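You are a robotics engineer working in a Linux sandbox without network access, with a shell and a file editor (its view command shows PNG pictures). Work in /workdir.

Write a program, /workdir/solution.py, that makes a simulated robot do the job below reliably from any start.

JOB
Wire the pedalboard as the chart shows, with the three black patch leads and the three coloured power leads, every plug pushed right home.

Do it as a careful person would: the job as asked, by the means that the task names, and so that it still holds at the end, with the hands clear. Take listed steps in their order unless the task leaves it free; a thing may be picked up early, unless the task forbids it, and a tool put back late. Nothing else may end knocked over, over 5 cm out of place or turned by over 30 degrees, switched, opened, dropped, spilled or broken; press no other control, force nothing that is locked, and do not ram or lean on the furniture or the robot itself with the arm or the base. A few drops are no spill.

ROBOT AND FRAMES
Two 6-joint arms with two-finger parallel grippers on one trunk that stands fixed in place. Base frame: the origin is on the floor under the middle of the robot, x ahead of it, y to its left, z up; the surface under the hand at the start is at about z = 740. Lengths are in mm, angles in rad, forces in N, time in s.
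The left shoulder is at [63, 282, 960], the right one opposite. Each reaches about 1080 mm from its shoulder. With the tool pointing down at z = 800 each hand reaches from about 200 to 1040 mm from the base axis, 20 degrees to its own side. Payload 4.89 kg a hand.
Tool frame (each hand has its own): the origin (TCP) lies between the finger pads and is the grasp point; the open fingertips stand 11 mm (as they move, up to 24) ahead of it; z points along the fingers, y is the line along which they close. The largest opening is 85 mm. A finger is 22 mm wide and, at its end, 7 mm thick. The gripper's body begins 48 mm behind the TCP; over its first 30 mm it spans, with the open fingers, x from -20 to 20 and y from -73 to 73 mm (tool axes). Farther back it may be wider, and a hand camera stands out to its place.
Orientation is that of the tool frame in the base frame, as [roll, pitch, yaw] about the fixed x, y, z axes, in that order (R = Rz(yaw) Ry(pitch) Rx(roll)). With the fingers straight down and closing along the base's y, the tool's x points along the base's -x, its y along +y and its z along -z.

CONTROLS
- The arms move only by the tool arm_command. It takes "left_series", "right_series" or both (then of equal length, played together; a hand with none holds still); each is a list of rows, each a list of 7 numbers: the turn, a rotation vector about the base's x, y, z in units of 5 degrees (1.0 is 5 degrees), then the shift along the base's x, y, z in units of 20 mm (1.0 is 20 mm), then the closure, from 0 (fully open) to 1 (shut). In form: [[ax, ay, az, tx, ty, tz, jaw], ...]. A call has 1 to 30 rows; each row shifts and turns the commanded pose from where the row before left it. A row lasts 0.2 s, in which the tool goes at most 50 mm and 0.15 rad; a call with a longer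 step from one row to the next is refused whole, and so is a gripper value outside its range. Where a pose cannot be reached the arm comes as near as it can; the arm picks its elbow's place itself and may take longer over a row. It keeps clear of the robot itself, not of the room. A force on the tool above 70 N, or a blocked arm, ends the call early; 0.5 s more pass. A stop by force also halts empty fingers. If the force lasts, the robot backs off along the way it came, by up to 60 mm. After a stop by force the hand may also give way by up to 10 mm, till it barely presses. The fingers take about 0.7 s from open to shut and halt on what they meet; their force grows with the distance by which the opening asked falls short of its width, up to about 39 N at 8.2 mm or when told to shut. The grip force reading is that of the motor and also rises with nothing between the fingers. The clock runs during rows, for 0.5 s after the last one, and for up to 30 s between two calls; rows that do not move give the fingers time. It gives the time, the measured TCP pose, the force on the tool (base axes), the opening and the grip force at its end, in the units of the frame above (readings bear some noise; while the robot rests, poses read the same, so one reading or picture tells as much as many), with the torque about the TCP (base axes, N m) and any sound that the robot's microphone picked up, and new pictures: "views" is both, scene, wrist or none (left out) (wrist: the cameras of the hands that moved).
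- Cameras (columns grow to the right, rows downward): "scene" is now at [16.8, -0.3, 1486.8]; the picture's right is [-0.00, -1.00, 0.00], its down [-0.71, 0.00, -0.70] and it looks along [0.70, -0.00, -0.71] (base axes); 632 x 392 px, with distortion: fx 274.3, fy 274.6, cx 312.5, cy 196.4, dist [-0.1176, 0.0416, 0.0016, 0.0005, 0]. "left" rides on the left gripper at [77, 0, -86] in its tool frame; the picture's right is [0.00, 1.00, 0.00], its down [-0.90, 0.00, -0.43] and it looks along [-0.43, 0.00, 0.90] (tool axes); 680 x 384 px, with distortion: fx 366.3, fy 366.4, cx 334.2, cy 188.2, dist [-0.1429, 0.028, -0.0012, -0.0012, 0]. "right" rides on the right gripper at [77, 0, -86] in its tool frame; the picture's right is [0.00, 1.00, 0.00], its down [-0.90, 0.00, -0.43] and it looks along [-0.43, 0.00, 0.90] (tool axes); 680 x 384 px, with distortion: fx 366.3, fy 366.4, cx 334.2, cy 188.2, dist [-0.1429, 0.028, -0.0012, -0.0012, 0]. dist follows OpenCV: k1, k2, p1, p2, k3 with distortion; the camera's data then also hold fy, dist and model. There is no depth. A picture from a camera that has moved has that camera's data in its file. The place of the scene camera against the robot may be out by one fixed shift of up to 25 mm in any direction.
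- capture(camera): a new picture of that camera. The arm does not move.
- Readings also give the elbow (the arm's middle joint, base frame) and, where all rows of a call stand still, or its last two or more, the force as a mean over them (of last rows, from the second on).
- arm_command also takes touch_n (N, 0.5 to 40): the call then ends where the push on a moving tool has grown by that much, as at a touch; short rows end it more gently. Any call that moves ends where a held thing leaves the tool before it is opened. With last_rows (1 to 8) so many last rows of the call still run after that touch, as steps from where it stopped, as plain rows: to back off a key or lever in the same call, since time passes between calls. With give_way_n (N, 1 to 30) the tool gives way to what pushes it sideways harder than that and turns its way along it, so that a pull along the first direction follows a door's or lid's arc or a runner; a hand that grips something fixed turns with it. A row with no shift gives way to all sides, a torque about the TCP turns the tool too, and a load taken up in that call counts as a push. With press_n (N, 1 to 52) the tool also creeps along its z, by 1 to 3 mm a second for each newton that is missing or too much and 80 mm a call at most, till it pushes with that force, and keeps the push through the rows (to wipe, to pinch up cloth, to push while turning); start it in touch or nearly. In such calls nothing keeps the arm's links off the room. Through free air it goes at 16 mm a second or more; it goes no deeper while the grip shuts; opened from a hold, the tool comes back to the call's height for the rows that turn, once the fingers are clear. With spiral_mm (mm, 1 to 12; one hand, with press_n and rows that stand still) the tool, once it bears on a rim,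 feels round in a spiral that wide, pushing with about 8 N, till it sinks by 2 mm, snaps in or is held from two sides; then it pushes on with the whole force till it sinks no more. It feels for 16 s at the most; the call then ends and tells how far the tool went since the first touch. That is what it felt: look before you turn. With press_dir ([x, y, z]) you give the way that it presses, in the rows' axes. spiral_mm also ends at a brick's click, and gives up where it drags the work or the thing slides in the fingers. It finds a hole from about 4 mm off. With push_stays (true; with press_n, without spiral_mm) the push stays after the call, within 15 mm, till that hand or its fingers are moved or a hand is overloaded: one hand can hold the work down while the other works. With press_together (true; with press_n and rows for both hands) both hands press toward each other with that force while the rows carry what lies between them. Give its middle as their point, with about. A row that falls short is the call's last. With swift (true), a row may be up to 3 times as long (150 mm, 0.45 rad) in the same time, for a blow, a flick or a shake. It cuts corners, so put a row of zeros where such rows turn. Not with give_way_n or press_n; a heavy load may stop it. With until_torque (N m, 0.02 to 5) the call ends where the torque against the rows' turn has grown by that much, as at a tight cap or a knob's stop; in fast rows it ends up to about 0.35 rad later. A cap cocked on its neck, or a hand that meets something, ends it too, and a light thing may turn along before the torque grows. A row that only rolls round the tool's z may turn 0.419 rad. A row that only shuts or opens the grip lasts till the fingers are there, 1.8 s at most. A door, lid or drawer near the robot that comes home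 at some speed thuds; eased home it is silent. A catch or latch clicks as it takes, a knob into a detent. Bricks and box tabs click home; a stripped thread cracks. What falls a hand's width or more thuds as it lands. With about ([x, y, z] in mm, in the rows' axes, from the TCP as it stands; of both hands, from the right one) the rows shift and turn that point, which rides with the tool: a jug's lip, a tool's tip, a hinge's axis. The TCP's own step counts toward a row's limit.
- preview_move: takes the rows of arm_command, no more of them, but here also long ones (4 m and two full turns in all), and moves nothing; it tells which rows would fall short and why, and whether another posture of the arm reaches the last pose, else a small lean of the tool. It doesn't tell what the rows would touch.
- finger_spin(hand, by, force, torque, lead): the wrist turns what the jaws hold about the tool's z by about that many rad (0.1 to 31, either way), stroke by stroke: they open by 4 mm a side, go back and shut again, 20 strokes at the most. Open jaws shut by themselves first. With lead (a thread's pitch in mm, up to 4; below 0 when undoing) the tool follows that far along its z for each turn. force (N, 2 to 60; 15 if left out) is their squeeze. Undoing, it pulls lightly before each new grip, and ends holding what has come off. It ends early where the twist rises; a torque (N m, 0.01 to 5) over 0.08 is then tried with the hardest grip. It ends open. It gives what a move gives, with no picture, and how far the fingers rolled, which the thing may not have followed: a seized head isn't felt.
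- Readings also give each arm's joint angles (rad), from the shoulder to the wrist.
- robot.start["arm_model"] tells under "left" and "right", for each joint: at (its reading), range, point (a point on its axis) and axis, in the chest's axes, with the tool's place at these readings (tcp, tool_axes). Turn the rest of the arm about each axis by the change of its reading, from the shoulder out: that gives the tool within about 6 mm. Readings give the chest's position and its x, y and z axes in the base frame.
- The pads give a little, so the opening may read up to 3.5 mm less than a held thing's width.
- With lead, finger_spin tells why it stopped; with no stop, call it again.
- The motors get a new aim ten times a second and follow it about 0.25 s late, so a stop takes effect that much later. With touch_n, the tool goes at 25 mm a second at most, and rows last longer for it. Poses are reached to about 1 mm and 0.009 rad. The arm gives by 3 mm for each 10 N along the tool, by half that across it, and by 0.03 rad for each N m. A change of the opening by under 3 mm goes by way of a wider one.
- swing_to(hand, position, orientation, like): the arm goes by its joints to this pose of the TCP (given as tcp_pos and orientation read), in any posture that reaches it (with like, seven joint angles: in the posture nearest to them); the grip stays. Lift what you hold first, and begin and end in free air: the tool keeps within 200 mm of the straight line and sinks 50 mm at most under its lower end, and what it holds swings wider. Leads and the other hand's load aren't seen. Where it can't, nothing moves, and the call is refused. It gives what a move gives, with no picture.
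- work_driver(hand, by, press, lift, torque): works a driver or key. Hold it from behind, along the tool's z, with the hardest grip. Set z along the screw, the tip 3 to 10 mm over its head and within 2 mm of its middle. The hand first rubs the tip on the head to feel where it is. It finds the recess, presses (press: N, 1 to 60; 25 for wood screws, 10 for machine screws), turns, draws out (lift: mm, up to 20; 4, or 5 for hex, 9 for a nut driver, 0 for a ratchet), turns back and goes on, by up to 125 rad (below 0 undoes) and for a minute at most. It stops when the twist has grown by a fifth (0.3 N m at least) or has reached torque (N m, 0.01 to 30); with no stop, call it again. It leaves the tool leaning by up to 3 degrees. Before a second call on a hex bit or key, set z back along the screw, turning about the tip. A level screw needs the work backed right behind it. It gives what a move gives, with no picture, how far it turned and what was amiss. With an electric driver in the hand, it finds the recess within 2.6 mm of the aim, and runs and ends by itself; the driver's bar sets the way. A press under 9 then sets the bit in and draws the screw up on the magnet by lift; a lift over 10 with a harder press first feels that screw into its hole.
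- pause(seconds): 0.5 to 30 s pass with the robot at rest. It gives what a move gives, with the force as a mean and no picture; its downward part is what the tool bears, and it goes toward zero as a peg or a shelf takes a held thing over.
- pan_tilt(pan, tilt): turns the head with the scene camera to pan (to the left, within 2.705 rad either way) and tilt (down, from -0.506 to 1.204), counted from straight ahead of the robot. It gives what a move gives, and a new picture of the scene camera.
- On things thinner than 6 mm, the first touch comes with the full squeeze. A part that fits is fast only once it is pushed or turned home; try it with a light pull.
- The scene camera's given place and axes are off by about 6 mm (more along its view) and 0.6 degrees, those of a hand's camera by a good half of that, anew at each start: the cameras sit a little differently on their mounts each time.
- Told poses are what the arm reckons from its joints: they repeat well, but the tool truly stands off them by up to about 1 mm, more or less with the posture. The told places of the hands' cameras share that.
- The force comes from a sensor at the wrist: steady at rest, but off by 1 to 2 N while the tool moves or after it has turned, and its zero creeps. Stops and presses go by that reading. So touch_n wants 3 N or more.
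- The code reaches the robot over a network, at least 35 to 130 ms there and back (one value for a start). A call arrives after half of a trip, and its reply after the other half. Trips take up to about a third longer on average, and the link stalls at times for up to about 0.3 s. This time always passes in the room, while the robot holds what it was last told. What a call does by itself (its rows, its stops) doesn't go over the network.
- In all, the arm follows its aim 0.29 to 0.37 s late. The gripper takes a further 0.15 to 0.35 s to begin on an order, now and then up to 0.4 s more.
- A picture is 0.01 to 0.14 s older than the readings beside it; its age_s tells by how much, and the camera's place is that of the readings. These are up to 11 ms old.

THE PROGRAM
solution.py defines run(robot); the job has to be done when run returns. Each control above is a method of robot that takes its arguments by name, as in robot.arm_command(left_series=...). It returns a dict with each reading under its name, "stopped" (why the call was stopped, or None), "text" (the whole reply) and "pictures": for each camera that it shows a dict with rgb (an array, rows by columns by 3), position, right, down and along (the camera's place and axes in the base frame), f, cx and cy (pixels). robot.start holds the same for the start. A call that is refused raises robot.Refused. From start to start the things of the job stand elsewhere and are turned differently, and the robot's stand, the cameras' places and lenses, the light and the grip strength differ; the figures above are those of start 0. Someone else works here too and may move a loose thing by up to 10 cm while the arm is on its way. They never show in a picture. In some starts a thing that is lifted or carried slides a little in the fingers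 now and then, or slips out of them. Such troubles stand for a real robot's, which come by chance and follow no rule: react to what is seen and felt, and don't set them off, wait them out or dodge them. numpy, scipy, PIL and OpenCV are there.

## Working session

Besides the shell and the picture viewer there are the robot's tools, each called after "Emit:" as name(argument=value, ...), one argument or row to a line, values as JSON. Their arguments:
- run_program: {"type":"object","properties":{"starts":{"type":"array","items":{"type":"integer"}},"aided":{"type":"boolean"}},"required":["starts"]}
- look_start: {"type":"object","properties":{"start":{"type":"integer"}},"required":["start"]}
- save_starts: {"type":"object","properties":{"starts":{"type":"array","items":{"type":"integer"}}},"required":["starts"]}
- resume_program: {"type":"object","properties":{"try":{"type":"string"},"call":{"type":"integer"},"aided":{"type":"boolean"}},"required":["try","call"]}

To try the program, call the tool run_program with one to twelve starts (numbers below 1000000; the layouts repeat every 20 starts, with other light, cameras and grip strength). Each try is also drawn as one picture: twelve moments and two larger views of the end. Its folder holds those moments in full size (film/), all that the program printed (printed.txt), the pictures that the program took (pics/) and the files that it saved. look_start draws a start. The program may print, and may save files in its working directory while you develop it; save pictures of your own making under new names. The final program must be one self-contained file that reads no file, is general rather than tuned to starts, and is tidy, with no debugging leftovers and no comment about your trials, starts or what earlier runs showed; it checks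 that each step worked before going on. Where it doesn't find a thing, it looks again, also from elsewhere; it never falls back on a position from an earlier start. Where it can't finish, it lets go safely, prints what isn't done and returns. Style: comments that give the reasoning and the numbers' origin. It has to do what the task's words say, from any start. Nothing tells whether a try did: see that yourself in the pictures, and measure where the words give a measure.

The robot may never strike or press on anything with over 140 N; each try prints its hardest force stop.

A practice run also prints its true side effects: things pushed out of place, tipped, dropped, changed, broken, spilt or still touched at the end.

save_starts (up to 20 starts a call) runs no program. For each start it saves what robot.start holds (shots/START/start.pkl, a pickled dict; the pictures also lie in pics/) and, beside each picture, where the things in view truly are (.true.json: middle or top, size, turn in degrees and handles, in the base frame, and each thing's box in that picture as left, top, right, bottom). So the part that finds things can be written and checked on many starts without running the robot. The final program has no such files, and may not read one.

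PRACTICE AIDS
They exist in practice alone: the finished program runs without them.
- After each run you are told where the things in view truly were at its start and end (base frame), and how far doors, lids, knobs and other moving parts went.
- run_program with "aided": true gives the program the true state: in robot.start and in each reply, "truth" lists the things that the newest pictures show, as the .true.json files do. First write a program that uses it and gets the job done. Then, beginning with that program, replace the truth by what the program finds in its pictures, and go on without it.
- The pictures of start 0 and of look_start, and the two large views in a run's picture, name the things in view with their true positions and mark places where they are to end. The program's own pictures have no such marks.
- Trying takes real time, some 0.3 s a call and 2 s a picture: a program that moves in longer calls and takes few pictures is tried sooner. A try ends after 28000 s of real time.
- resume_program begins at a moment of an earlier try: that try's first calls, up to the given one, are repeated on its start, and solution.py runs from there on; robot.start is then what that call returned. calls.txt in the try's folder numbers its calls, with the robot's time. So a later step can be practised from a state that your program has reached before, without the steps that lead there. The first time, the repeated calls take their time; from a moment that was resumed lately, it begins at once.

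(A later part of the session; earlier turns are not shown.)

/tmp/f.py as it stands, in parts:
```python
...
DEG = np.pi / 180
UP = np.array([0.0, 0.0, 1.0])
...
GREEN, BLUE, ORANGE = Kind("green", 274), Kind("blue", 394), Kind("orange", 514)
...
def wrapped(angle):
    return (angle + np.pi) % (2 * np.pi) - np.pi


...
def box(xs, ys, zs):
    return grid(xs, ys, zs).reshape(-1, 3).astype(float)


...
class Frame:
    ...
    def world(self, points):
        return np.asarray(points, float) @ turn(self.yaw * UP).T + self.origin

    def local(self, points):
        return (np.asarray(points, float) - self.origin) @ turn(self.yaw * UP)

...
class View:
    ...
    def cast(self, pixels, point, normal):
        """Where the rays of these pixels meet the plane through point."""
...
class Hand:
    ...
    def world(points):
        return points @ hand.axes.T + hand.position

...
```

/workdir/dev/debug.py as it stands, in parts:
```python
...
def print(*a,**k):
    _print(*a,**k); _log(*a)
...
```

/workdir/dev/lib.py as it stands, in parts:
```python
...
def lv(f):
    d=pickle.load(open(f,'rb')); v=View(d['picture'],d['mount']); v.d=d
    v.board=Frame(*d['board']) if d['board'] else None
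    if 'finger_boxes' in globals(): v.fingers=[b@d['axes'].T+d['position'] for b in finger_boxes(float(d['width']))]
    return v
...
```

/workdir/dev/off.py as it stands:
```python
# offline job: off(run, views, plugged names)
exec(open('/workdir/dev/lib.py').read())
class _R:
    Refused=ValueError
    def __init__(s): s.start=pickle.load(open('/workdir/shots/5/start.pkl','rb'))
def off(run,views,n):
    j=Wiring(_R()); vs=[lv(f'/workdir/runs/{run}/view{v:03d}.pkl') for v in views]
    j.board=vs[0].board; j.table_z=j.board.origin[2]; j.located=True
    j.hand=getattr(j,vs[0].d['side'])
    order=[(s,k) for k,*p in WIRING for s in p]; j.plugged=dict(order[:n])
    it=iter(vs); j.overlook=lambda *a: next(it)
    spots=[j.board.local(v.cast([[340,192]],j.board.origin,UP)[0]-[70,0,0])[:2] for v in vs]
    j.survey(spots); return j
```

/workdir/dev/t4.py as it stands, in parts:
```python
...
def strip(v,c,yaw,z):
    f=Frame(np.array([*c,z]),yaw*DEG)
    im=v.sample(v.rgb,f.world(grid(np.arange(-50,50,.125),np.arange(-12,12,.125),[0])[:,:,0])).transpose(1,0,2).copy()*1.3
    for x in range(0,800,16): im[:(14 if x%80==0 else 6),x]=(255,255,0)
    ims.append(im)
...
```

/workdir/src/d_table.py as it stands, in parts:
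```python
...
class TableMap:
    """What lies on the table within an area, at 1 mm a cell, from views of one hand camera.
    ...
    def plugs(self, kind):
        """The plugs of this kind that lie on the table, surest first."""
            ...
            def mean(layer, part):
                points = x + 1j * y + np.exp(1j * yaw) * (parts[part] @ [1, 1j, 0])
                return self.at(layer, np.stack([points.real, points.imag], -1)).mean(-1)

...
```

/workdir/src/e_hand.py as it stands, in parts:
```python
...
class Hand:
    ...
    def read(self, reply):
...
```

View /workdir/v/a.png

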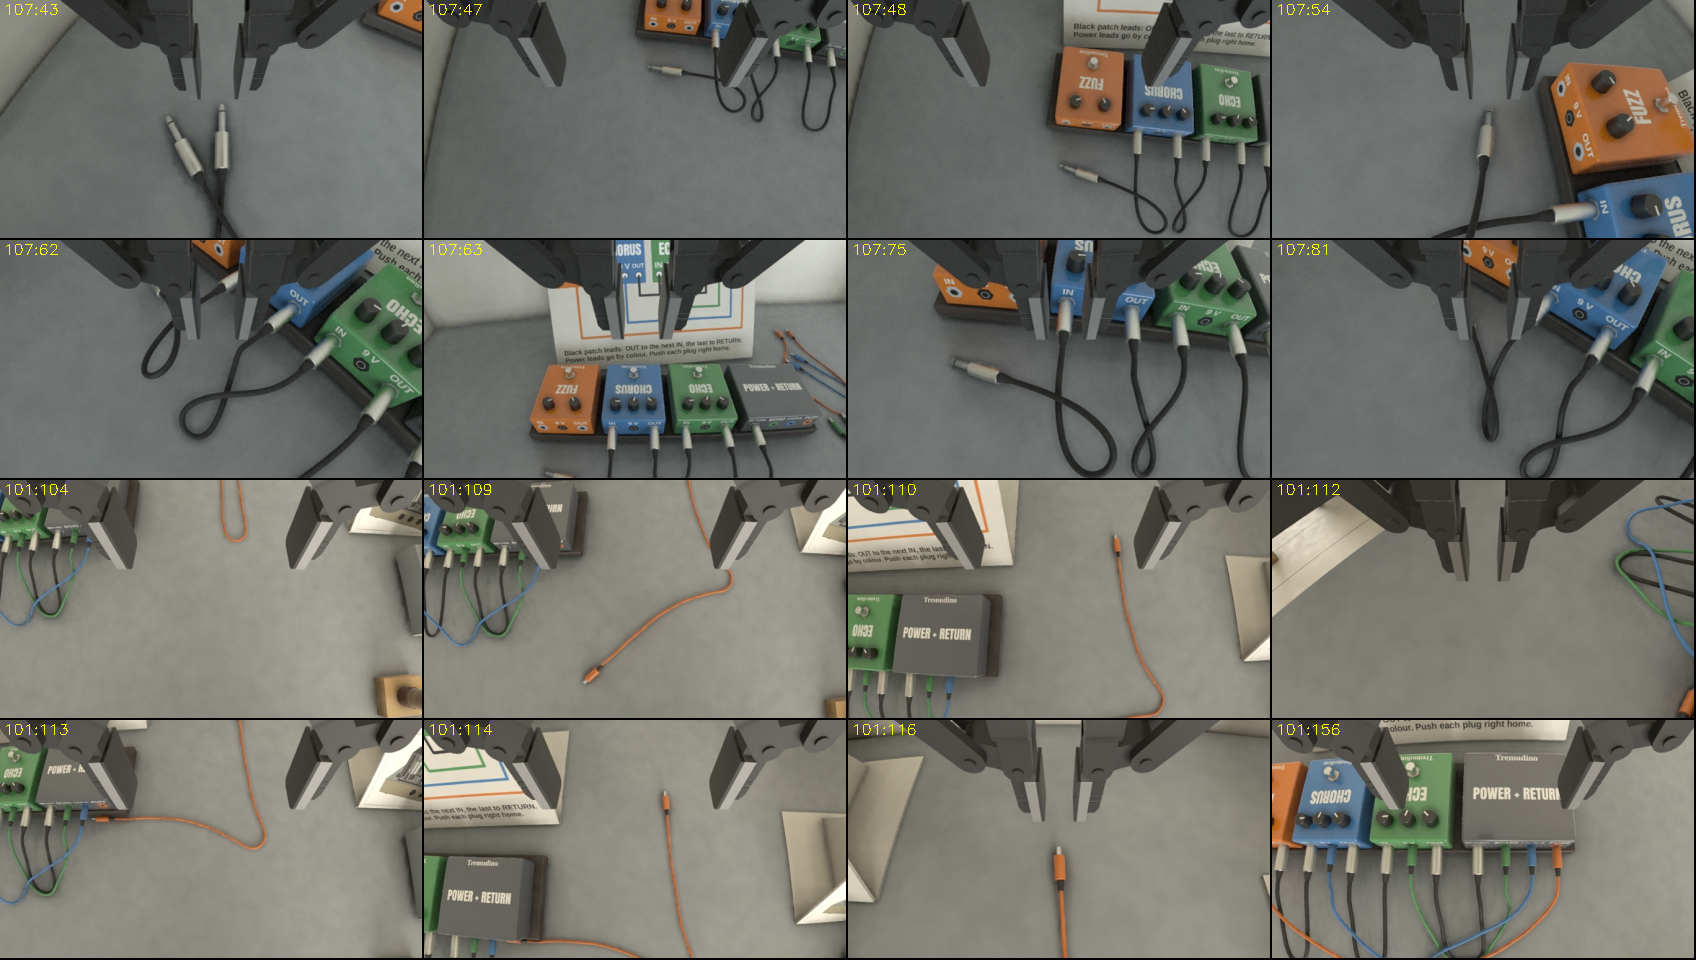

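```bash
cd /workdir && cat > dev/wait_eval.py <<'E'
exec(open('/workdir/dev/off.py').read())
import re
for r,v in (('023_start113',62),('020_start80',99),('023_start103',146)):
    V=lv(f'/workdir/runs/{r}/view{v:03d}.pkl')
    for u in (60,620):
        col=V.rgb[:60,u-5:u+5].mean((1,2)); k=np.abs(np.diff(ndimage.gaussian_filter1d(col,1))).argmax(); print(r,k,V.cast([[u,k]],740*UP,UP).round(),end=' ')
    print()
K={'POWER ECHO':GREEN,'POWER CHORUS':BLUE,'POWER FUZZ':ORANGE}
for r in sorted(glob.glob('/workdir/runs/'+sys.argv[1])):
    done=set()
    for part in open(r+'/log.txt').read().split('=====')[1:]:
        n=part.split('\n')[0].strip()
        if n not in K or n in done: continue
        done.add(n)
        m=re.search(r'# hold.*?t=([\d.]+) r=\d+ arm . n=1  p=(\[[^]]*\]) F=\[[^]]*\] w=3\d.*?# view (\d+)',part,re.S)
        if not m: continue
        p=np.array(eval(m[2])); out=[]
        V=lv(f'{r}/view{int(m[3]):03d}.pkl'); B=V.board
        for v in range(int(m[3]),int(m[3])+12):
            V=lv(f'{r}/view{v:03d}.pkl')
            if V.d['width']<50 or B.local(V.d['position'])[0]>-100: continue
            t=TableMap([V],B.world(box([-420,-20],[-500,100],[0])),740,[])
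            out.append(str(v)+':'+','.join(f'{B.local(q.frame.origin)[:2].round().astype(int)}{wrapped(q.frame.yaw-B.yaw)/DEG:.0f}' for q in t.plugs(K[n])[:2]))
        print(r[-3:],K[n].colour,B.local(p)[:2].round(),' '.join(out[:3]))
E
python dev/wait_eval.py '023_*'
```

```text
023_start113 1 [[ 164. -238.  740.]] 023_start113 0 [[165. 318. 740.]] 
020_start80 42 [[ 391. -304.  740.]] 020_start80 42 [[390. 275. 740.]] 
023_start103 2 [[ 389. -241.  740.]] 023_start103 3 [[391. 319. 740.]] 
100 green [-219. -191.] 59:[-215 -176]79 65:[-208 -103]152
100 blue [-220.  -90.] 80:[-216  -77]87,[-148 -353]-27 86:[-217  -68]142
100 orange [-220. -230.] 97:[-215 -215]74 99:[-216 -215]74 106:[-217 -213]72
101 green [-220. -160.] 74:[-216 -145]82 80:[-239 -104]129
101 blue [-220. -319.] 91:[-194 -319]40 98:[-186 -324]26
101 orange [-220. -330.] 109:[-205 -254]133 120:
103 green [ -71. -320.] 62:[ -60 -305]59,[ -58 -289]45 65: 67:
103 blue [-230. -110.] 224:[-229  -95]90 234:[-231  -86]117
103 orange [-240.  -30.] 249:[-237  -14]82 259:[-153 -351]-3,[-230  -23]57
104 green [-209.  -50.] 59:[-204  -35]79 65:[-205  -34]112
104 blue [-220. -130.] 76:[-215 -115]81 82:[-222 -113]106
104 orange [-219. -210.] 93:[-222 -196]116 95:[-221 -196]116 102:[-215 -193]81
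106 green [-220. -311.] 59:[-226 -295]120 66:[-222 -318]-124
106 blue [-220.  -60.] 77:[-203  -79]2 80:[-202  -89]-20,[-129 -230]-42 86:[-202  -90]-20
106 orange [-220. -170.] 97:[-218 -154]92 103:[-218 -151]88
107 green [-220. -190.] 122:[-217 -175]85 128:[-243 -144]144
107 blue [-220. -289.] 139:[-220 -273]102 146:[-245 -263]115
107 orange [-220. -150.] 157:[-231 -136]124 159:[-230 -137]125
108 green [-220. -310.] 59:[-217 -294]82,[-140 -349]22 66:[-224 -154]176,[  10 -121]97
108 blue [-220. -331.] 77:[-224 -314]115 84:[-257 -312]163
108 orange [-221. -260.] 95:[-206 -247]79 102:[-205 -247]79
112 green [-199. -110.] 67:[-194  -95]73,[-152 -283]-50 73:[-188  -78]138
112 blue [-220. -210.] 84:[-229 -197]112 86:[-228 -197]112 93:[-247 -184]130
112 orange [-230.  -29.] 108:[-224  -15]73 114:[-225  -15]73
113 green [-220. -320.] 59:[-186 -353]30,[-214 -305]73 62:[-214 -304]74,[-186 -354]27 64:
113 blue [-220. -180.] 202:[-220 -163]103 208:[-229 -152]105
113 orange [-220. -330.] 219:[-220 -312]97 226:[-221 -311]93
114 green [-200. -100.] 63:[-194  -84]79,[ 19 -70]146 69:[-204  -88]115
114 blue [-180. -150.] 84:[-172 -135]74 90:[-155  -86]115 93:[-155  -83]117
114 orange [-190.    0.] 111:[-184   15]76 120:[-182   11]63
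```

```bash
cd /workdir && wc -l src/*.py && cat src/a_head.py src/b_geom.py
```

```text
   64 src/a_head.py
  168 src/b_geom.py
  114 src/c_board.py
  259 src/d_table.py
  150 src/e_hand.py
   99 src/f_plug.py
  668 src/g_job.py
   15 src/z_run.py
 1537 total
"""Wire the pedalboard: three black patch leads and three coloured power leads.

The board is found with the head camera. Each hand camera is then calibrated on the row of
sockets. Plug after plug is found on the table, gripped from above, led low over the table to
its socket and pushed in level. Lengths are in mm, angles in rad, forces in N.
"""
from contextlib import suppress
from dataclasses import dataclass

import cv2
import numpy as np
from scipy import ndimage
from scipy.optimize import least_squares, minimize
from scipy.spatial.transform import Rotation

DEG = np.pi / 180
UP = np.array([0.0, 0.0, 1.0])
TABLE_Z = 740.0                 # from the brief; the fingertips feel for the exact height

# The board's frame: origin on the table under the middle of the socket faces, x into the
# board, y to the left. Its measures were taken from hand-camera pictures, to about 0.2 mm.
SOCKET_HEIGHT = 43.0
SOCKET_Y = {
    "FUZZ IN": 205, "FUZZ 9V": 175, "FUZZ OUT": 145,
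    "CHORUS IN": 100, "CHORUS 9V": 70, "CHORUS OUT": 40,
    "ECHO IN": -5, "ECHO 9V": -35, "ECHO OUT": -65,
    "RETURN": -112, "POWER ECHO": -144, "POWER CHORUS": -174, "POWER FUZZ": -204,
}
PEDAL_Y = {"orange": 175, "blue": 70, "green": -35}
PEDAL_HALF_WIDTH, PEDAL_DEPTH, PEDAL_FOOT, PEDAL_TOP, KNOB_TOP = 45, 112, 23, 65, 85
BOARD_FRONT, BOARD_BACK, BOARD_HALF_WIDTH = -4, 124, 235

# OpenCV hue (0 to 180) of each colour's paint and plastic, and how far a colour cast moves it.
HUES = {"orange": (10, 10), "green": (60, 24), "blue": (105, 14)}


@dataclass(frozen=True)
class Kind:
    """A kind of lead. Its plugs are a metal pin, a body and a black sleeve, in that order."""
    colour: str
    cable: float                # length from sleeve to sleeve
    pin: float = 10.0
    body: float = 24.0
    radius: float = 5.0
    grip: float = 15.5          # behind the body's front: keeps the 22 mm fingers off the pedal
    drag: float = 5.5           # the force at which it slides in, as read at the wrist
    side: int = -1              # the side of the board (1: left) on which it is looked for first


SLEEVE = 10.0
PATCH = Kind("black", 230, pin=30.0, body=34.0, radius=6.5, grip=17.5, drag=10.5, side=1)
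GREEN, BLUE, ORANGE = Kind("green", 274), Kind("blue", 394), Kind("orange", 514)

# The chart: "Black patch leads: OUT to the next IN, the last to RETURN. Power leads go by
# colour." The short loops are laid before the long ones that pass over them.
WIRING = [
    (PATCH, "RETURN", "ECHO OUT"), (PATCH, "ECHO IN", "CHORUS OUT"),
    (PATCH, "CHORUS IN", "FUZZ OUT"), (GREEN, "POWER ECHO", "ECHO 9V"),
    (BLUE, "POWER CHORUS", "CHORUS 9V"), (ORANGE, "POWER FUZZ", "FUZZ 9V"),
]


class Setback(Exception):
    """A step didn't work; it is tried again after a fresh look."""


# ---------------------------------------------------------------- geometry

def turn(vector):
    return Rotation.from_rotvec(vector).as_matrix()


def heading(yaw):
    return np.array([np.cos(yaw), np.sin(yaw), 0.0])


def wrapped(angle):
    return (angle + np.pi) % (2 * np.pi) - np.pi


def pose_of(position, yaw, lean=0.0, toward=None):
    """A tool pose as [x, y, z, yaw, tilt about x, tilt about y].

    The fingers point down and close across the heading yaw, with the camera behind them; lean
    then swings their tips to the heading toward (else yaw). yaw isn't wrapped, so that a move
    between two poses turns the wrist the way that is meant.
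    """
    tilt = lean * np.cross(heading(yaw if toward is None else toward), UP)
    return np.array([*position, yaw, *tilt[:2]])


def axes_of(pose):
    return turn([*pose[4:], 0.0]) @ turn(pose[3] * UP) @ np.diag([-1.0, 1.0, -1.0])


def tilt_of(pose):
    """How far the fingers are from pointing straight down, in degrees."""
    return np.linalg.norm(pose[4:]) / DEG


def shifted(pose, shift):
    return pose + np.r_[shift, 0.0, 0.0, 0.0]


def grid(*axes):
    return np.stack(np.meshgrid(*axes, indexing="ij"), -1)


def box(xs, ys, zs):
    return grid(xs, ys, zs).reshape(-1, 3).astype(float)


@dataclass
class Frame:
    """A level frame: an origin and the heading of its x axis."""
    origin: np.ndarray
    yaw: float

    def world(self, points):
        return np.asarray(points, float) @ turn(self.yaw * UP).T + self.origin

    def local(self, points):
        return (np.asarray(points, float) - self.origin) @ turn(self.yaw * UP)

    def moved(self, ahead, left, yaw=0.0):
        return Frame(self.world([ahead, left, 0.0]), self.yaw + yaw)


def socket_at(board, name):
    return board.world([0.0, SOCKET_Y[name], SOCKET_HEIGHT])


# ---------------------------------------------------------------- pictures

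class View:
    """A picture with its camera.

    mount corrects the told camera by a shift and a turn in its own axes; fingers lists the
    corners of boxes round the hand's parts that are in the picture.
    """

    def __init__(self, picture, mount=np.zeros(6), fingers=()):
        self.picture, self.fingers = picture, list(fingers)
        self.rgb = np.asarray(picture["rgb"])
        told = np.array([picture["right"], picture["down"], picture["along"]])
        self.position = picture["position"] + mount[:3] @ told
        self.axes = turn(mount[3:]) @ told

    def project(self, points):
        lens = self.picture
        k1, k2, p1, p2, k3 = lens["dist"]
        seen = (points - self.position) @ self.axes.T
        depth = np.maximum(seen[..., 2], 1.0)
        x, y = np.clip(seen[..., 0] / depth, -3, 3), np.clip(seen[..., 1] / depth, -3, 3)
        r2 = x * x + y * y
        radial = np.maximum(1 + r2 * (k1 + r2 * (k2 + r2 * k3)), 0.7)   # never folds back
        u = x * radial + 2 * p1 * x * y + p2 * (r2 + 2 * x * x)
        v = y * radial + p1 * (r2 + 2 * y * y) + 2 * p2 * x * y
        return np.stack([u * lens["f"] + lens["cx"], v * lens["fy"] + lens["cy"]], -1)

    def cast(self, pixels, point, normal):
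        """Where the rays of these pixels meet the plane through point."""
        lens = self.picture
        matrix = np.array([[lens["f"], 0, lens["cx"]], [0, lens["fy"], lens["cy"]], [0, 0, 1]])
        flat = cv2.undistortPoints(np.array(pixels, float).reshape(-1, 1, 2), matrix,
                                   np.array(lens["dist"], float)).reshape(-1, 2)
        rays = np.column_stack([flat, np.ones(len(flat))]) @ self.axes
        return self.position + rays * ((point - self.position) @ normal / (rays @ normal))[:, None]

    def sample(self, image, points):
        """image, laid out like the picture, read at a 2-D array of points; 0 outside it."""
        pixels = self.project(points).astype(np.float32)
        return cv2.remap(image.astype(np.float32), pixels, None, cv2.INTER_LINEAR)

    def unhidden(self, boxes):
        """1 in the pixels that show neither the fingers nor any of these boxes, else 0."""
        mask = np.ones(self.rgb.shape[:2], np.uint8)
        for corners in self.fingers + boxes:
            cv2.fillConvexPoly(mask, cv2.convexHull(self.project(corners).astype(np.int32)), 0)
        return mask


def ramp(value, zero, one):
    return np.clip((value - zero) / (one - zero), 0.0, 1.0)


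def blurred(image, sigma):
    return cv2.GaussianBlur(np.asarray(image, np.float32), (0, 0), sigma)


def depth_in(mask):
    """How far each cell is from the nearest one outside the mask."""
    return cv2.distanceTransform(mask.astype(np.uint8), cv2.DIST_L2, 5)


def colour_maps(rgb, faintest=0.2):
    """How surely each pixel has each colour, from 0 to 1; faintest is a saturation."""
    hue, saturation, _ = cv2.split(cv2.cvtColor(rgb.astype(np.float32), cv2.COLOR_RGB2HSV))
    # Dark pixels have a hue by noise alone, so the chroma must be a fair part of the mean grey.
    chroma = np.ptp(rgb, axis=2) / np.median(rgb)
    vivid = ramp(saturation / faintest, 1, 2) * ramp(chroma / faintest, 0.5, 1.25)
    return {name: vivid * ramp(abs((hue / 2 - middle + 90) % 180 - 90), spread + 4, spread)
            for name, (middle, spread) in HUES.items()}


def balanced(rgb):
    """The picture without its colour cast: most of it shows grey things."""
    smooth = blurred(rgb, 0.7) + 1
    cast = np.median((smooth / smooth.mean(2, keepdims=True)).reshape(-1, 3), axis=0)
    return smooth / cast


def peak(scores):
    """The best inner cell of a map: its value, and its (row, column) refined by parabolas."""
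    inner = scores[1:-1, 1:-1]
    row, column = np.add(np.unravel_index(np.argmax(inner), inner.shape), 1)
    best = scores[row, column]

    def vertex(before, after):
        return np.clip(0.5 * (before - after) / min(before + after - 2 * best, -1e-9), -1, 1)

    return best, np.array([row + vertex(scores[row - 1, column], scores[row + 1, column]),
                           column + vertex(scores[row, column - 1], scores[row, column + 1])])


def climb(score, steps):
    """Maximise score from zero on, with first steps of these sizes. Gives (argument, value)."""
    steps = np.asarray(steps, float)
    simplex = np.vstack([np.zeros(len(steps)), np.eye(len(steps))])
    result = minimize(lambda x: -score(x * steps), simplex[0], method="Nelder-Mead",
                      options={"initial_simplex": simplex, "xatol": 0.02, "fatol": 1e-4})
    return result.x * steps, -result.fun
```

```bash
cd /workdir && sed -n 1,330p src/g_job.py
```

```text
# ---------------------------------------------------------------- the job

CARRY = 60.0            # fingertips over the table: clears the plugs that are in, which reach 50
CLEAR = KNOB_TOP + 7.0
LANE = -190.0           # leads are led along this x, outside the patch loops, which reach -160
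NEAREST = 320.0         # in the base's x: any nearer, the arm meets the robot's body
STANDOFF = 7.0          # from pin to socket: the hole then shows just beyond the pin's tip
PIN_FIRST = 70 * DEG    # a plug is turned toward where it is going, or it runs over its cable
TUG = 7.0               # well over what dragging a lead takes, well under what moves the board
ATTEMPTS = 12           # for a first plug, its fetching and freeing included; half for a second
# A parked hand is above the other arm's wrist, and no nearer to the room than it starts.
PARKED = {"left": pose_of([450, 330, 1200], 0.0), "right": pose_of([450, -400, 1200], 0.0)}
HIGH_Y = {"left": (-200, 320), "right": (-400, 130)}    # a raised hand keeps off the parked one


class Wiring:
    def __init__(self, robot):
        self.robot = robot
        self.left, self.right = Hand(robot, "left"), Hand(robot, "right")
        self.hand = self.right
        self.board, self.located = None, False
        self.table_z = TABLE_Z
        self.table = None                                       # the latest TableMap
        self.tried = []                                         # where this lead was reached for
        self.waiting = None                                     # where its second plug was laid
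        self.plugged = {}                                       # socket: kind of its lead
        self.tall = {side: np.zeros((0, 3)) for side in PARKED}     # points under tall things

    def above(self, x, y, height=CARRY, yaw=None):
        """The upright pose with the fingertips at this place in the board's frame."""
        x, y, z = self.board.world([x, y, height + FINGERTIP])
        return pose_of([max(x, NEAREST), y, z], self.board.yaw if yaw is None else yaw)

    def raised(self, height=CARRY):
        """The present pose, with the fingertips at least that high."""
        pose = self.hand.aim.copy()
        pose[2] = max(pose[2], self.table_z + height + FINGERTIP)
        return pose

    def idle(self):
        return self.left if self.hand is self.right else self.right

    def park(self):
        self.hand.move(self.raised(CLEAR), PARKED[self.hand.side])

    def use(self, hand):
        """Work with this hand from now on, the other one being out of its way."""
        if hand is not self.hand:
            self.park()
            self.hand = hand
        if not (hand.calibrated and self.located):
            self.locate_board()

    # ------------------------------------------------------------ getting to know the place

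    def glimpse_board(self):
        """The board's rough place from the head camera, which looks round if need be."""
        pan, tilt = self.robot.start["head pan, tilt"]
        for aside, lower in ((0, 0), (0.3, 0.1), (-0.3, 0.1), (0, -0.2)):
            reply = self.robot.pan_tilt(pan=pan + aside, tilt=tilt + lower)
            board = find_board(View(reply["pictures"]["scene"]))
            if board:
                return board
        raise Setback("the pedalboard isn't in sight")

    def locate_board(self):
        """Find the board's exact place; a hand's first call also calibrates its camera."""
        hand = self.hand
        self.located = False
        self.park()
        rough = self.glimpse_board()
        hand.opening = 20.0
        board = find_board(hand.look(viewing_pose(rough.world([110, 70, 60]), 400, rough.yaw,
                                                  20 * DEG)))
        if board is None:
            raise Setback("the hand camera doesn't find the pedalboard")
        self.board = board
        free = [name for name in SOCKET_Y if name not in self.plugged]
        if hand.calibrated:
            views = [(0.7 * SOCKET_Y[name], 0, 40) for name in (free[0], free[-1])]
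        else:
            # Turns about two axes tell a shift of the camera from a shift of the board.
            views = [(100, 0, 45), (40, 45, 35), (0, 0, 8), (-20, -45, 35), (-100, 0, 45)]
            self.feel_table()
        board.origin[2] = self.table_z
        pictures, mount = [], hand.mount
        for y, yaw, lean in views:
            pose = viewing_pose(board.world([0, y, SOCKET_HEIGHT + 15]), 190,
                                board.yaw + yaw * DEG, lean * DEG)
            pictures.append(hand.look(pose).picture)
            fitted = fit_sockets(pictures, free, board, mount, not hand.calibrated)
            if fitted is None:
                raise Setback("the views of the sockets don't agree")
            board, mount = fitted
        self.board, self.located, hand.mount, hand.calibrated = board, True, mount, True

    def feel_table(self):
        hand = self.hand
        self.survey([(LANE, 0)])
        spot = self.clear_spot(self.board.world([LANE, 0, 0]))
        hand.opening = 20.0
        hand.move(self.above(*spot, CLEAR), self.above(*spot, 25))
        if not hand.move(self.above(*spot, -20), speed=8, touch=4):
            raise Setback("the fingers don't meet the table")
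        self.table_z = hand.position[2] - FINGERTIP
        hand.move(self.raised(130))

    def overlook(self, target, distance):
        """A view down on target, with the camera as nearly over it as the arm's reach allows."""
        hand = self.hand
        for lean in np.arange(-12, 30, 4) * DEG:
            pose = viewing_pose(target, distance, 0.0, lean)
            pose[1] = np.clip(pose[1], *HIGH_Y[hand.side])
            if hand.reaches(pose):
                break
        if hand.aim[2] < self.raised(CLEAR)[2] - 5:
            hand.move(self.raised(CLEAR))
        hand.opening = FULL_OPENING
        return hand.look(pose)

    def survey(self, spots):
        """Map the table round these spots (x, y in the board's frame), at 1 mm a pixel."""
        targets = self.board.world([[x, y, 0] for x, y in spots])
        # The fingers hide the picture's far third, so the camera is aimed beyond each spot.
        views = [self.overlook(target + [70, 0, 0], 370) for target in targets]
        hiding = [box([BOARD_FRONT, BOARD_BACK], [-BOARD_HALF_WIDTH, BOARD_HALF_WIDTH],
                      [0, PEDAL_FOOT]),
                  box([0, PEDAL_DEPTH + 4], [-224, 224], [PEDAL_FOOT, PEDAL_TOP + 2])]
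        hiding += [box([-kind.body - 4, 0], [-8, 8], [-8, 8]) + [0, SOCKET_Y[name], SOCKET_HEIGHT]
                   for name, kind in self.plugged.items()]
        corners = np.vstack([targets - [220, 400, 0], targets + [220, 400, 0]])
        self.table = TableMap(views, corners, self.table_z, list(map(self.board.world, hiding)))

    def survey_at(self, y, attempt):
        """Map the table before the board or, farther out, beside it. Attempts differ a little."""
        ahead, aside = 35 * (attempt % 3), 50 * (attempt % 2)
        if abs(y) < 250:
            self.use(self.hand)
            self.survey([(x - ahead, y - np.sign(y) * aside) for x in (-230, -60)])
            return
        self.use(self.left if y > 0 else self.right)
        self.survey([(x + ahead, 330 - aside if y > 0 else aside - 380) for x in (-190, 10, 210)])
        # A chart leans back over its foot, which is 190 mm deep and may be hidden.
        cards = self.table.points[::6, ::6][self.table.card[::6, ::6]]
        tall = [cards + back * heading(self.board.yaw) for back in (0, 60, 120, 180)]
        if y > 0:
            tall.append(self.table.wall(self.board))
        tall = np.vstack(tall)
        x, y, _ = self.board.local(tall).T
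        self.tall[self.hand.side] = tall[(x > BOARD_BACK) | (abs(y) > 450)]

    def line_of(self, plug):
        """The cable of a plug on the table, from the plug on."""
        return self.table.trace(plug.tail(), plug.frame.yaw + np.pi, plug.kind.colour,
                                plug.kind.cable)

    def outlet(self, anchor):
        """Where the map shows the cable leaving the plug that is in this socket."""
        sleeve = self.plugged[anchor].body + SLEEVE
        return self.table.shown(self.board.world([-sleeve, SOCKET_Y[anchor], SOCKET_HEIGHT]))

    def mates(self, plugs, anchor):
        """Of these black plugs, which look alike, the anchored lead's; none if in doubt."""
        outlet, near = self.outlet(anchor), []
        for plug in plugs:
            # Where its cable ends: at the outlet, or at another loose plug?
            ends = [outlet] + [other.tail() for other in plugs if other is not plug]
            misses = np.linalg.norm(self.line_of(plug)[-8:, None] - ends, axis=2).min(0)
            DBG('mate', self.board.local(plug.tail())[:2], np.linalg.norm(plug.tail() - outlet).round(), misses)
            if (np.linalg.norm(plug.tail() - outlet) < PATCH.cable + 10
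                    and (misses.argmin() == 0 or misses.min() > 25)):
                near.append((misses[0], plug))
        # A loop that stands up can't be followed, but then no other plug may be within reach.
        near.sort(key=lambda option: option[0])
        return [plug for miss, plug in near[:1] if miss < 30 or len(near) == 1]

    def seek(self, kind, anchor, places, attempt):
        """The plugs that would do, from the first of these places (y) that has any."""
        loose = sum(2 for lead, *_ in WIRING if lead is kind) - [*self.plugged.values()].count(kind)
        # A plain plug scores over 0.8. A half-hidden one scores no better than crossing cables do,
        # so such a match counts only now and then.
        least = 0.0 if attempt % 3 == 2 else 0.7
        if self.waiting is not None:
            places = [self.board.local(self.waiting)[1], *places]
        for index, place in enumerate(places):
            if any(abs(place - earlier) < 50 for earlier in places[:index]):
                continue
            self.survey_at(place, attempt)
            plugs = [plug for plug in self.table.plugs(kind)
                     if plug.score > least and not self.behind(plug.frame.origin)]
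            plugs = self.mates(plugs, anchor) if anchor and kind is PATCH else plugs[:loose]
            if self.waiting is not None:
                spans = [np.linalg.norm((plug.frame.origin - self.waiting)[:2]) for plug in plugs]
                if index == 0 and [span < 60 for span in spans if span < 110] != [True]:
                    self.waiting = None             # it has moved, or the other one came along
                else:
                    plugs = [plug for plug, span in zip(plugs, spans) if span >= 110]
            if plugs:
                return plugs
        return []

    def behind(self, point):
        """Whether a point of the map is behind the board's front, where pedals and chart show."""
        x, y, _ = self.board.local(point)
        return x > 15 and abs(y) < BOARD_HALF_WIDTH - 10

    # ------------------------------------------------------------ picking up

    def has_room(self, hand, pose):
        """Whether the arm reaches this pose and keeps off the board, the charts and the wall."""
        axes = axes_of(pose)
        if not (hand.reaches(pose) and hand.reaches(shifted(pose, CLEAR * UP))
                and hand.outward * pose[1] > -250):
            return False
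        # The nearly shut gripper's outline: height over the fingertips, half length, half width.
        sizes = [(0, 11, 17), (5, 11, 24), (28, 14, 30), (36, 14, 44), (55, 20, 58), (72, 20, 66)]
        outline = [box([-x, 0, x], np.linspace(-y, y, 9), [FINGERTIP - z]) for z, x, y in sizes]
        outline.append(box([-25, 25], [-25, 25], [25]) + CAMERA_AT)
        x, y, z = self.board.local(np.vstack(outline) @ axes.T + pose[:3]).T
        hits = ((x > BOARD_FRONT - 4) & (x < BOARD_BACK + 4) & (z < KNOB_TOP + 4)
                & (abs(y) < np.where(z < PEDAL_FOOT + 4, BOARD_HALF_WIDTH + 4, 228)))
        for name, kind in self.plugged.items():
            hits |= ((abs(x) < kind.body + SLEEVE + 6) & (abs(y - SOCKET_Y[name]) < 12)
                     & (z < SOCKET_HEIGHT + 13))
        # The gripper's body, the camera and the forearm's end, each with its radius and 10 mm more.
        parts = [(pose[:3] - 60 * axes[:, 2], 78), (pose[:3] + axes @ CAMERA_AT, 50),
                 (hand.wrist(pose)[0], 72)]
        tall = np.vstack(list(self.tall.values()))[:, :2]
        return not hits.any() and all((np.linalg.norm(tall - middle[:2], axis=1) > radius).all()
                                      for middle, radius in parts)

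    def grip_pose(self, hand, point, yaws, tilts):
        """The least tilted pose that has room, with the fingertips round point, or None."""
        for tilt in tilts:
            for yaw in yaws:
                for toward in (yaw + np.pi / 2, yaw - np.pi / 2):
                    pose = pose_of(point, yaw, tilt * DEG, toward)
                    pose = shifted(pose, -(FINGERTIP - MAP_HEIGHT) * axes_of(pose)[:, 2])
                    if self.has_room(hand, pose):
                        return pose
        return None

    def plug_pose(self, hand, plug):
        frame = plug.by_body().frame
        yaw = wrapped(frame.yaw)
        # The wrist lacks 20 degrees of a full turn; shutting fingers turn a plug that little.
        yaws = [yaw + whole + slack * DEG for slack in (0, -6, 6, -11, 11)
                for whole in (0, -2 * np.pi * np.sign(yaw)) if not slack or abs(yaw) > 2]
        return self.grip_pose(hand, frame.origin, yaws, (0, 3, 6, 9))

    def crowding(self, site):
        """What is in the fingers' way: a cable counts up to 100, a plug 200, a failed grip 130."""
        failed = sum(np.linalg.norm(site.frame.origin - point) < 12 for point in self.tried)
        return self.table.footing(site)[0] + 130 * failed

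    def winding(self, plug):
        """How far the plug's cable must swing to trail to its own side, with the plug at the board.

        Over half a turn leaves a loop in it, which can drag the lead's other plug along.
        """
        return abs(wrapped(plug.frame.yaw - self.board.yaw) + bend_of(self.line_of(plug))
                   + plug.kind.side * np.pi / 2)

    def choose(self, hand, plugs):
        """The plug that is best to grip and to lead away, or None if the hand has room at none."""
        options = []
        for plug in plugs:
            pose, crowding = self.plug_pose(hand, plug), self.crowding(plug.by_body())
            DBG('option', self.board.local(plug.frame.origin)[:2], round(wrapped(plug.frame.yaw - self.board.yaw) / DEG), round(plug.score, 2), round(crowding), None if pose is None else round(np.linalg.norm(pose[4:]) / DEG), 'wind', round(self.winding(plug) / DEG))
            if pose is not None and crowding < 130:
                way = np.linalg.norm(self.board.local(plug.frame.origin) - [LANE, 0, 0])
                doubt = max(0, 0.9 - plug.score)
                cost = way + 6 * crowding + 15 * tilt_of(pose) + 120 * self.winding(plug)
                options.append((cost + 3000 * doubt, plug))
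        return min(options, key=lambda option: option[0])[1] if options else None

    def close_look(self, pose):
        """A map of what lies under pose, from where the fingertips just don't hide it."""
        hand = self.hand
        hover = shifted(pose, axes_of(pose) @ [-12, 0, -CLEAR])
        over = shifted(hover, np.clip(hand.aim[2] - hover[2], 0, 40) * UP)
        view = hand.look(over if hand.reaches(over) else hover, hover)
        return TableMap([view], pose[:3] + box([-90, 90], [-90, 90], [0]), self.table_z, [])

    def pinch(self, pose, **options):
        """Feel down to the table at pose and shut the fingers."""
        if pose is None:
            raise Setback("seen from near, the hand has no room there")
        hand, down = self.hand, axes_of(pose)[:, 2]
        hand.move(shifted(pose, -CARRY * down), shifted(pose, -22 * down), speed=100)
        # A stop takes 0.3 s, so the last stretch is slow.
        hand.move(shifted(pose, -14 * down), shifted(pose, 3 * down), speed=[20, 7], touch=4)
        hand.grip(0.0, **options)
        DBG('pinch', hand.position[2] - pose[2], hand.width, hand.position - pose[:3])
        if hand.width < 0.6:            # a thin cable, hard squeezed, still reads over 1 mm
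            raise Setback("the fingers shut on nothing")

    def pick(self, plug):
        """Grip the plug's body. Gives its hold, or None if that won't do to push it in."""
        hand, kind = self.hand, plug.kind
        self.tried.append(plug.by_body().frame.origin)
        hand.opening = 2 * plug.by_body().distances[0]
        pose = self.plug_pose(hand, self.close_look(self.plug_pose(hand, plug)).plug_again(plug))
        self.pinch(pose, views="wrist")
        below = (hand.position[2] - self.table_z - kind.radius) / -hand.axes[2, 2]
        # A plug whose axis is less than 3 mm up the pads springs out of them under load.
        if below > FINGERTIP - 3.2 or abs(hand.width - 2 * kind.radius) > 1.5:
            self.let_go()
            raise Setback("something keeps the fingers from closing round the plug")
        hold = measure_hold(hand, hand.view(), kind, np.array([kind.grip, below, 0.0]), True)
        return hold if self.fit_to_push(kind, hold) else None

    @staticmethod
    def fit_to_push(kind, hold):
        """Whether the fingers, which reach 11 mm ahead, stay off the pedal with the plug home."""
        return (hold is not None and abs(hold[2]) < 14 * DEG and hold[0] < kind.body + 2
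                and hold[0] > 12 + (PEDAL_TOP - SOCKET_HEIGHT) * max(0, hold[2]))

    def way_out(self, trailing):
        """Poses that lift what is held and, from beside the board, bring it round the corner."""
        x, y, _ = self.board.local(self.hand.position)
        way, yaw = [self.raised()], self.hand.aim[3]
        if abs(y) > 200 and trailing and x > LANE + 60:
            # Wide, so that the rest of the lead follows clear of the board too.
            way.append(self.above(LANE, np.sign(y) * 330, yaw=yaw))
        elif abs(y) > 200 and x > -70:
            if abs(yaw - self.board.yaw) < np.pi / 2:   # the camera swings away from the chart
                yaw = self.board.yaw - np.sign(y) * PIN_FIRST
```

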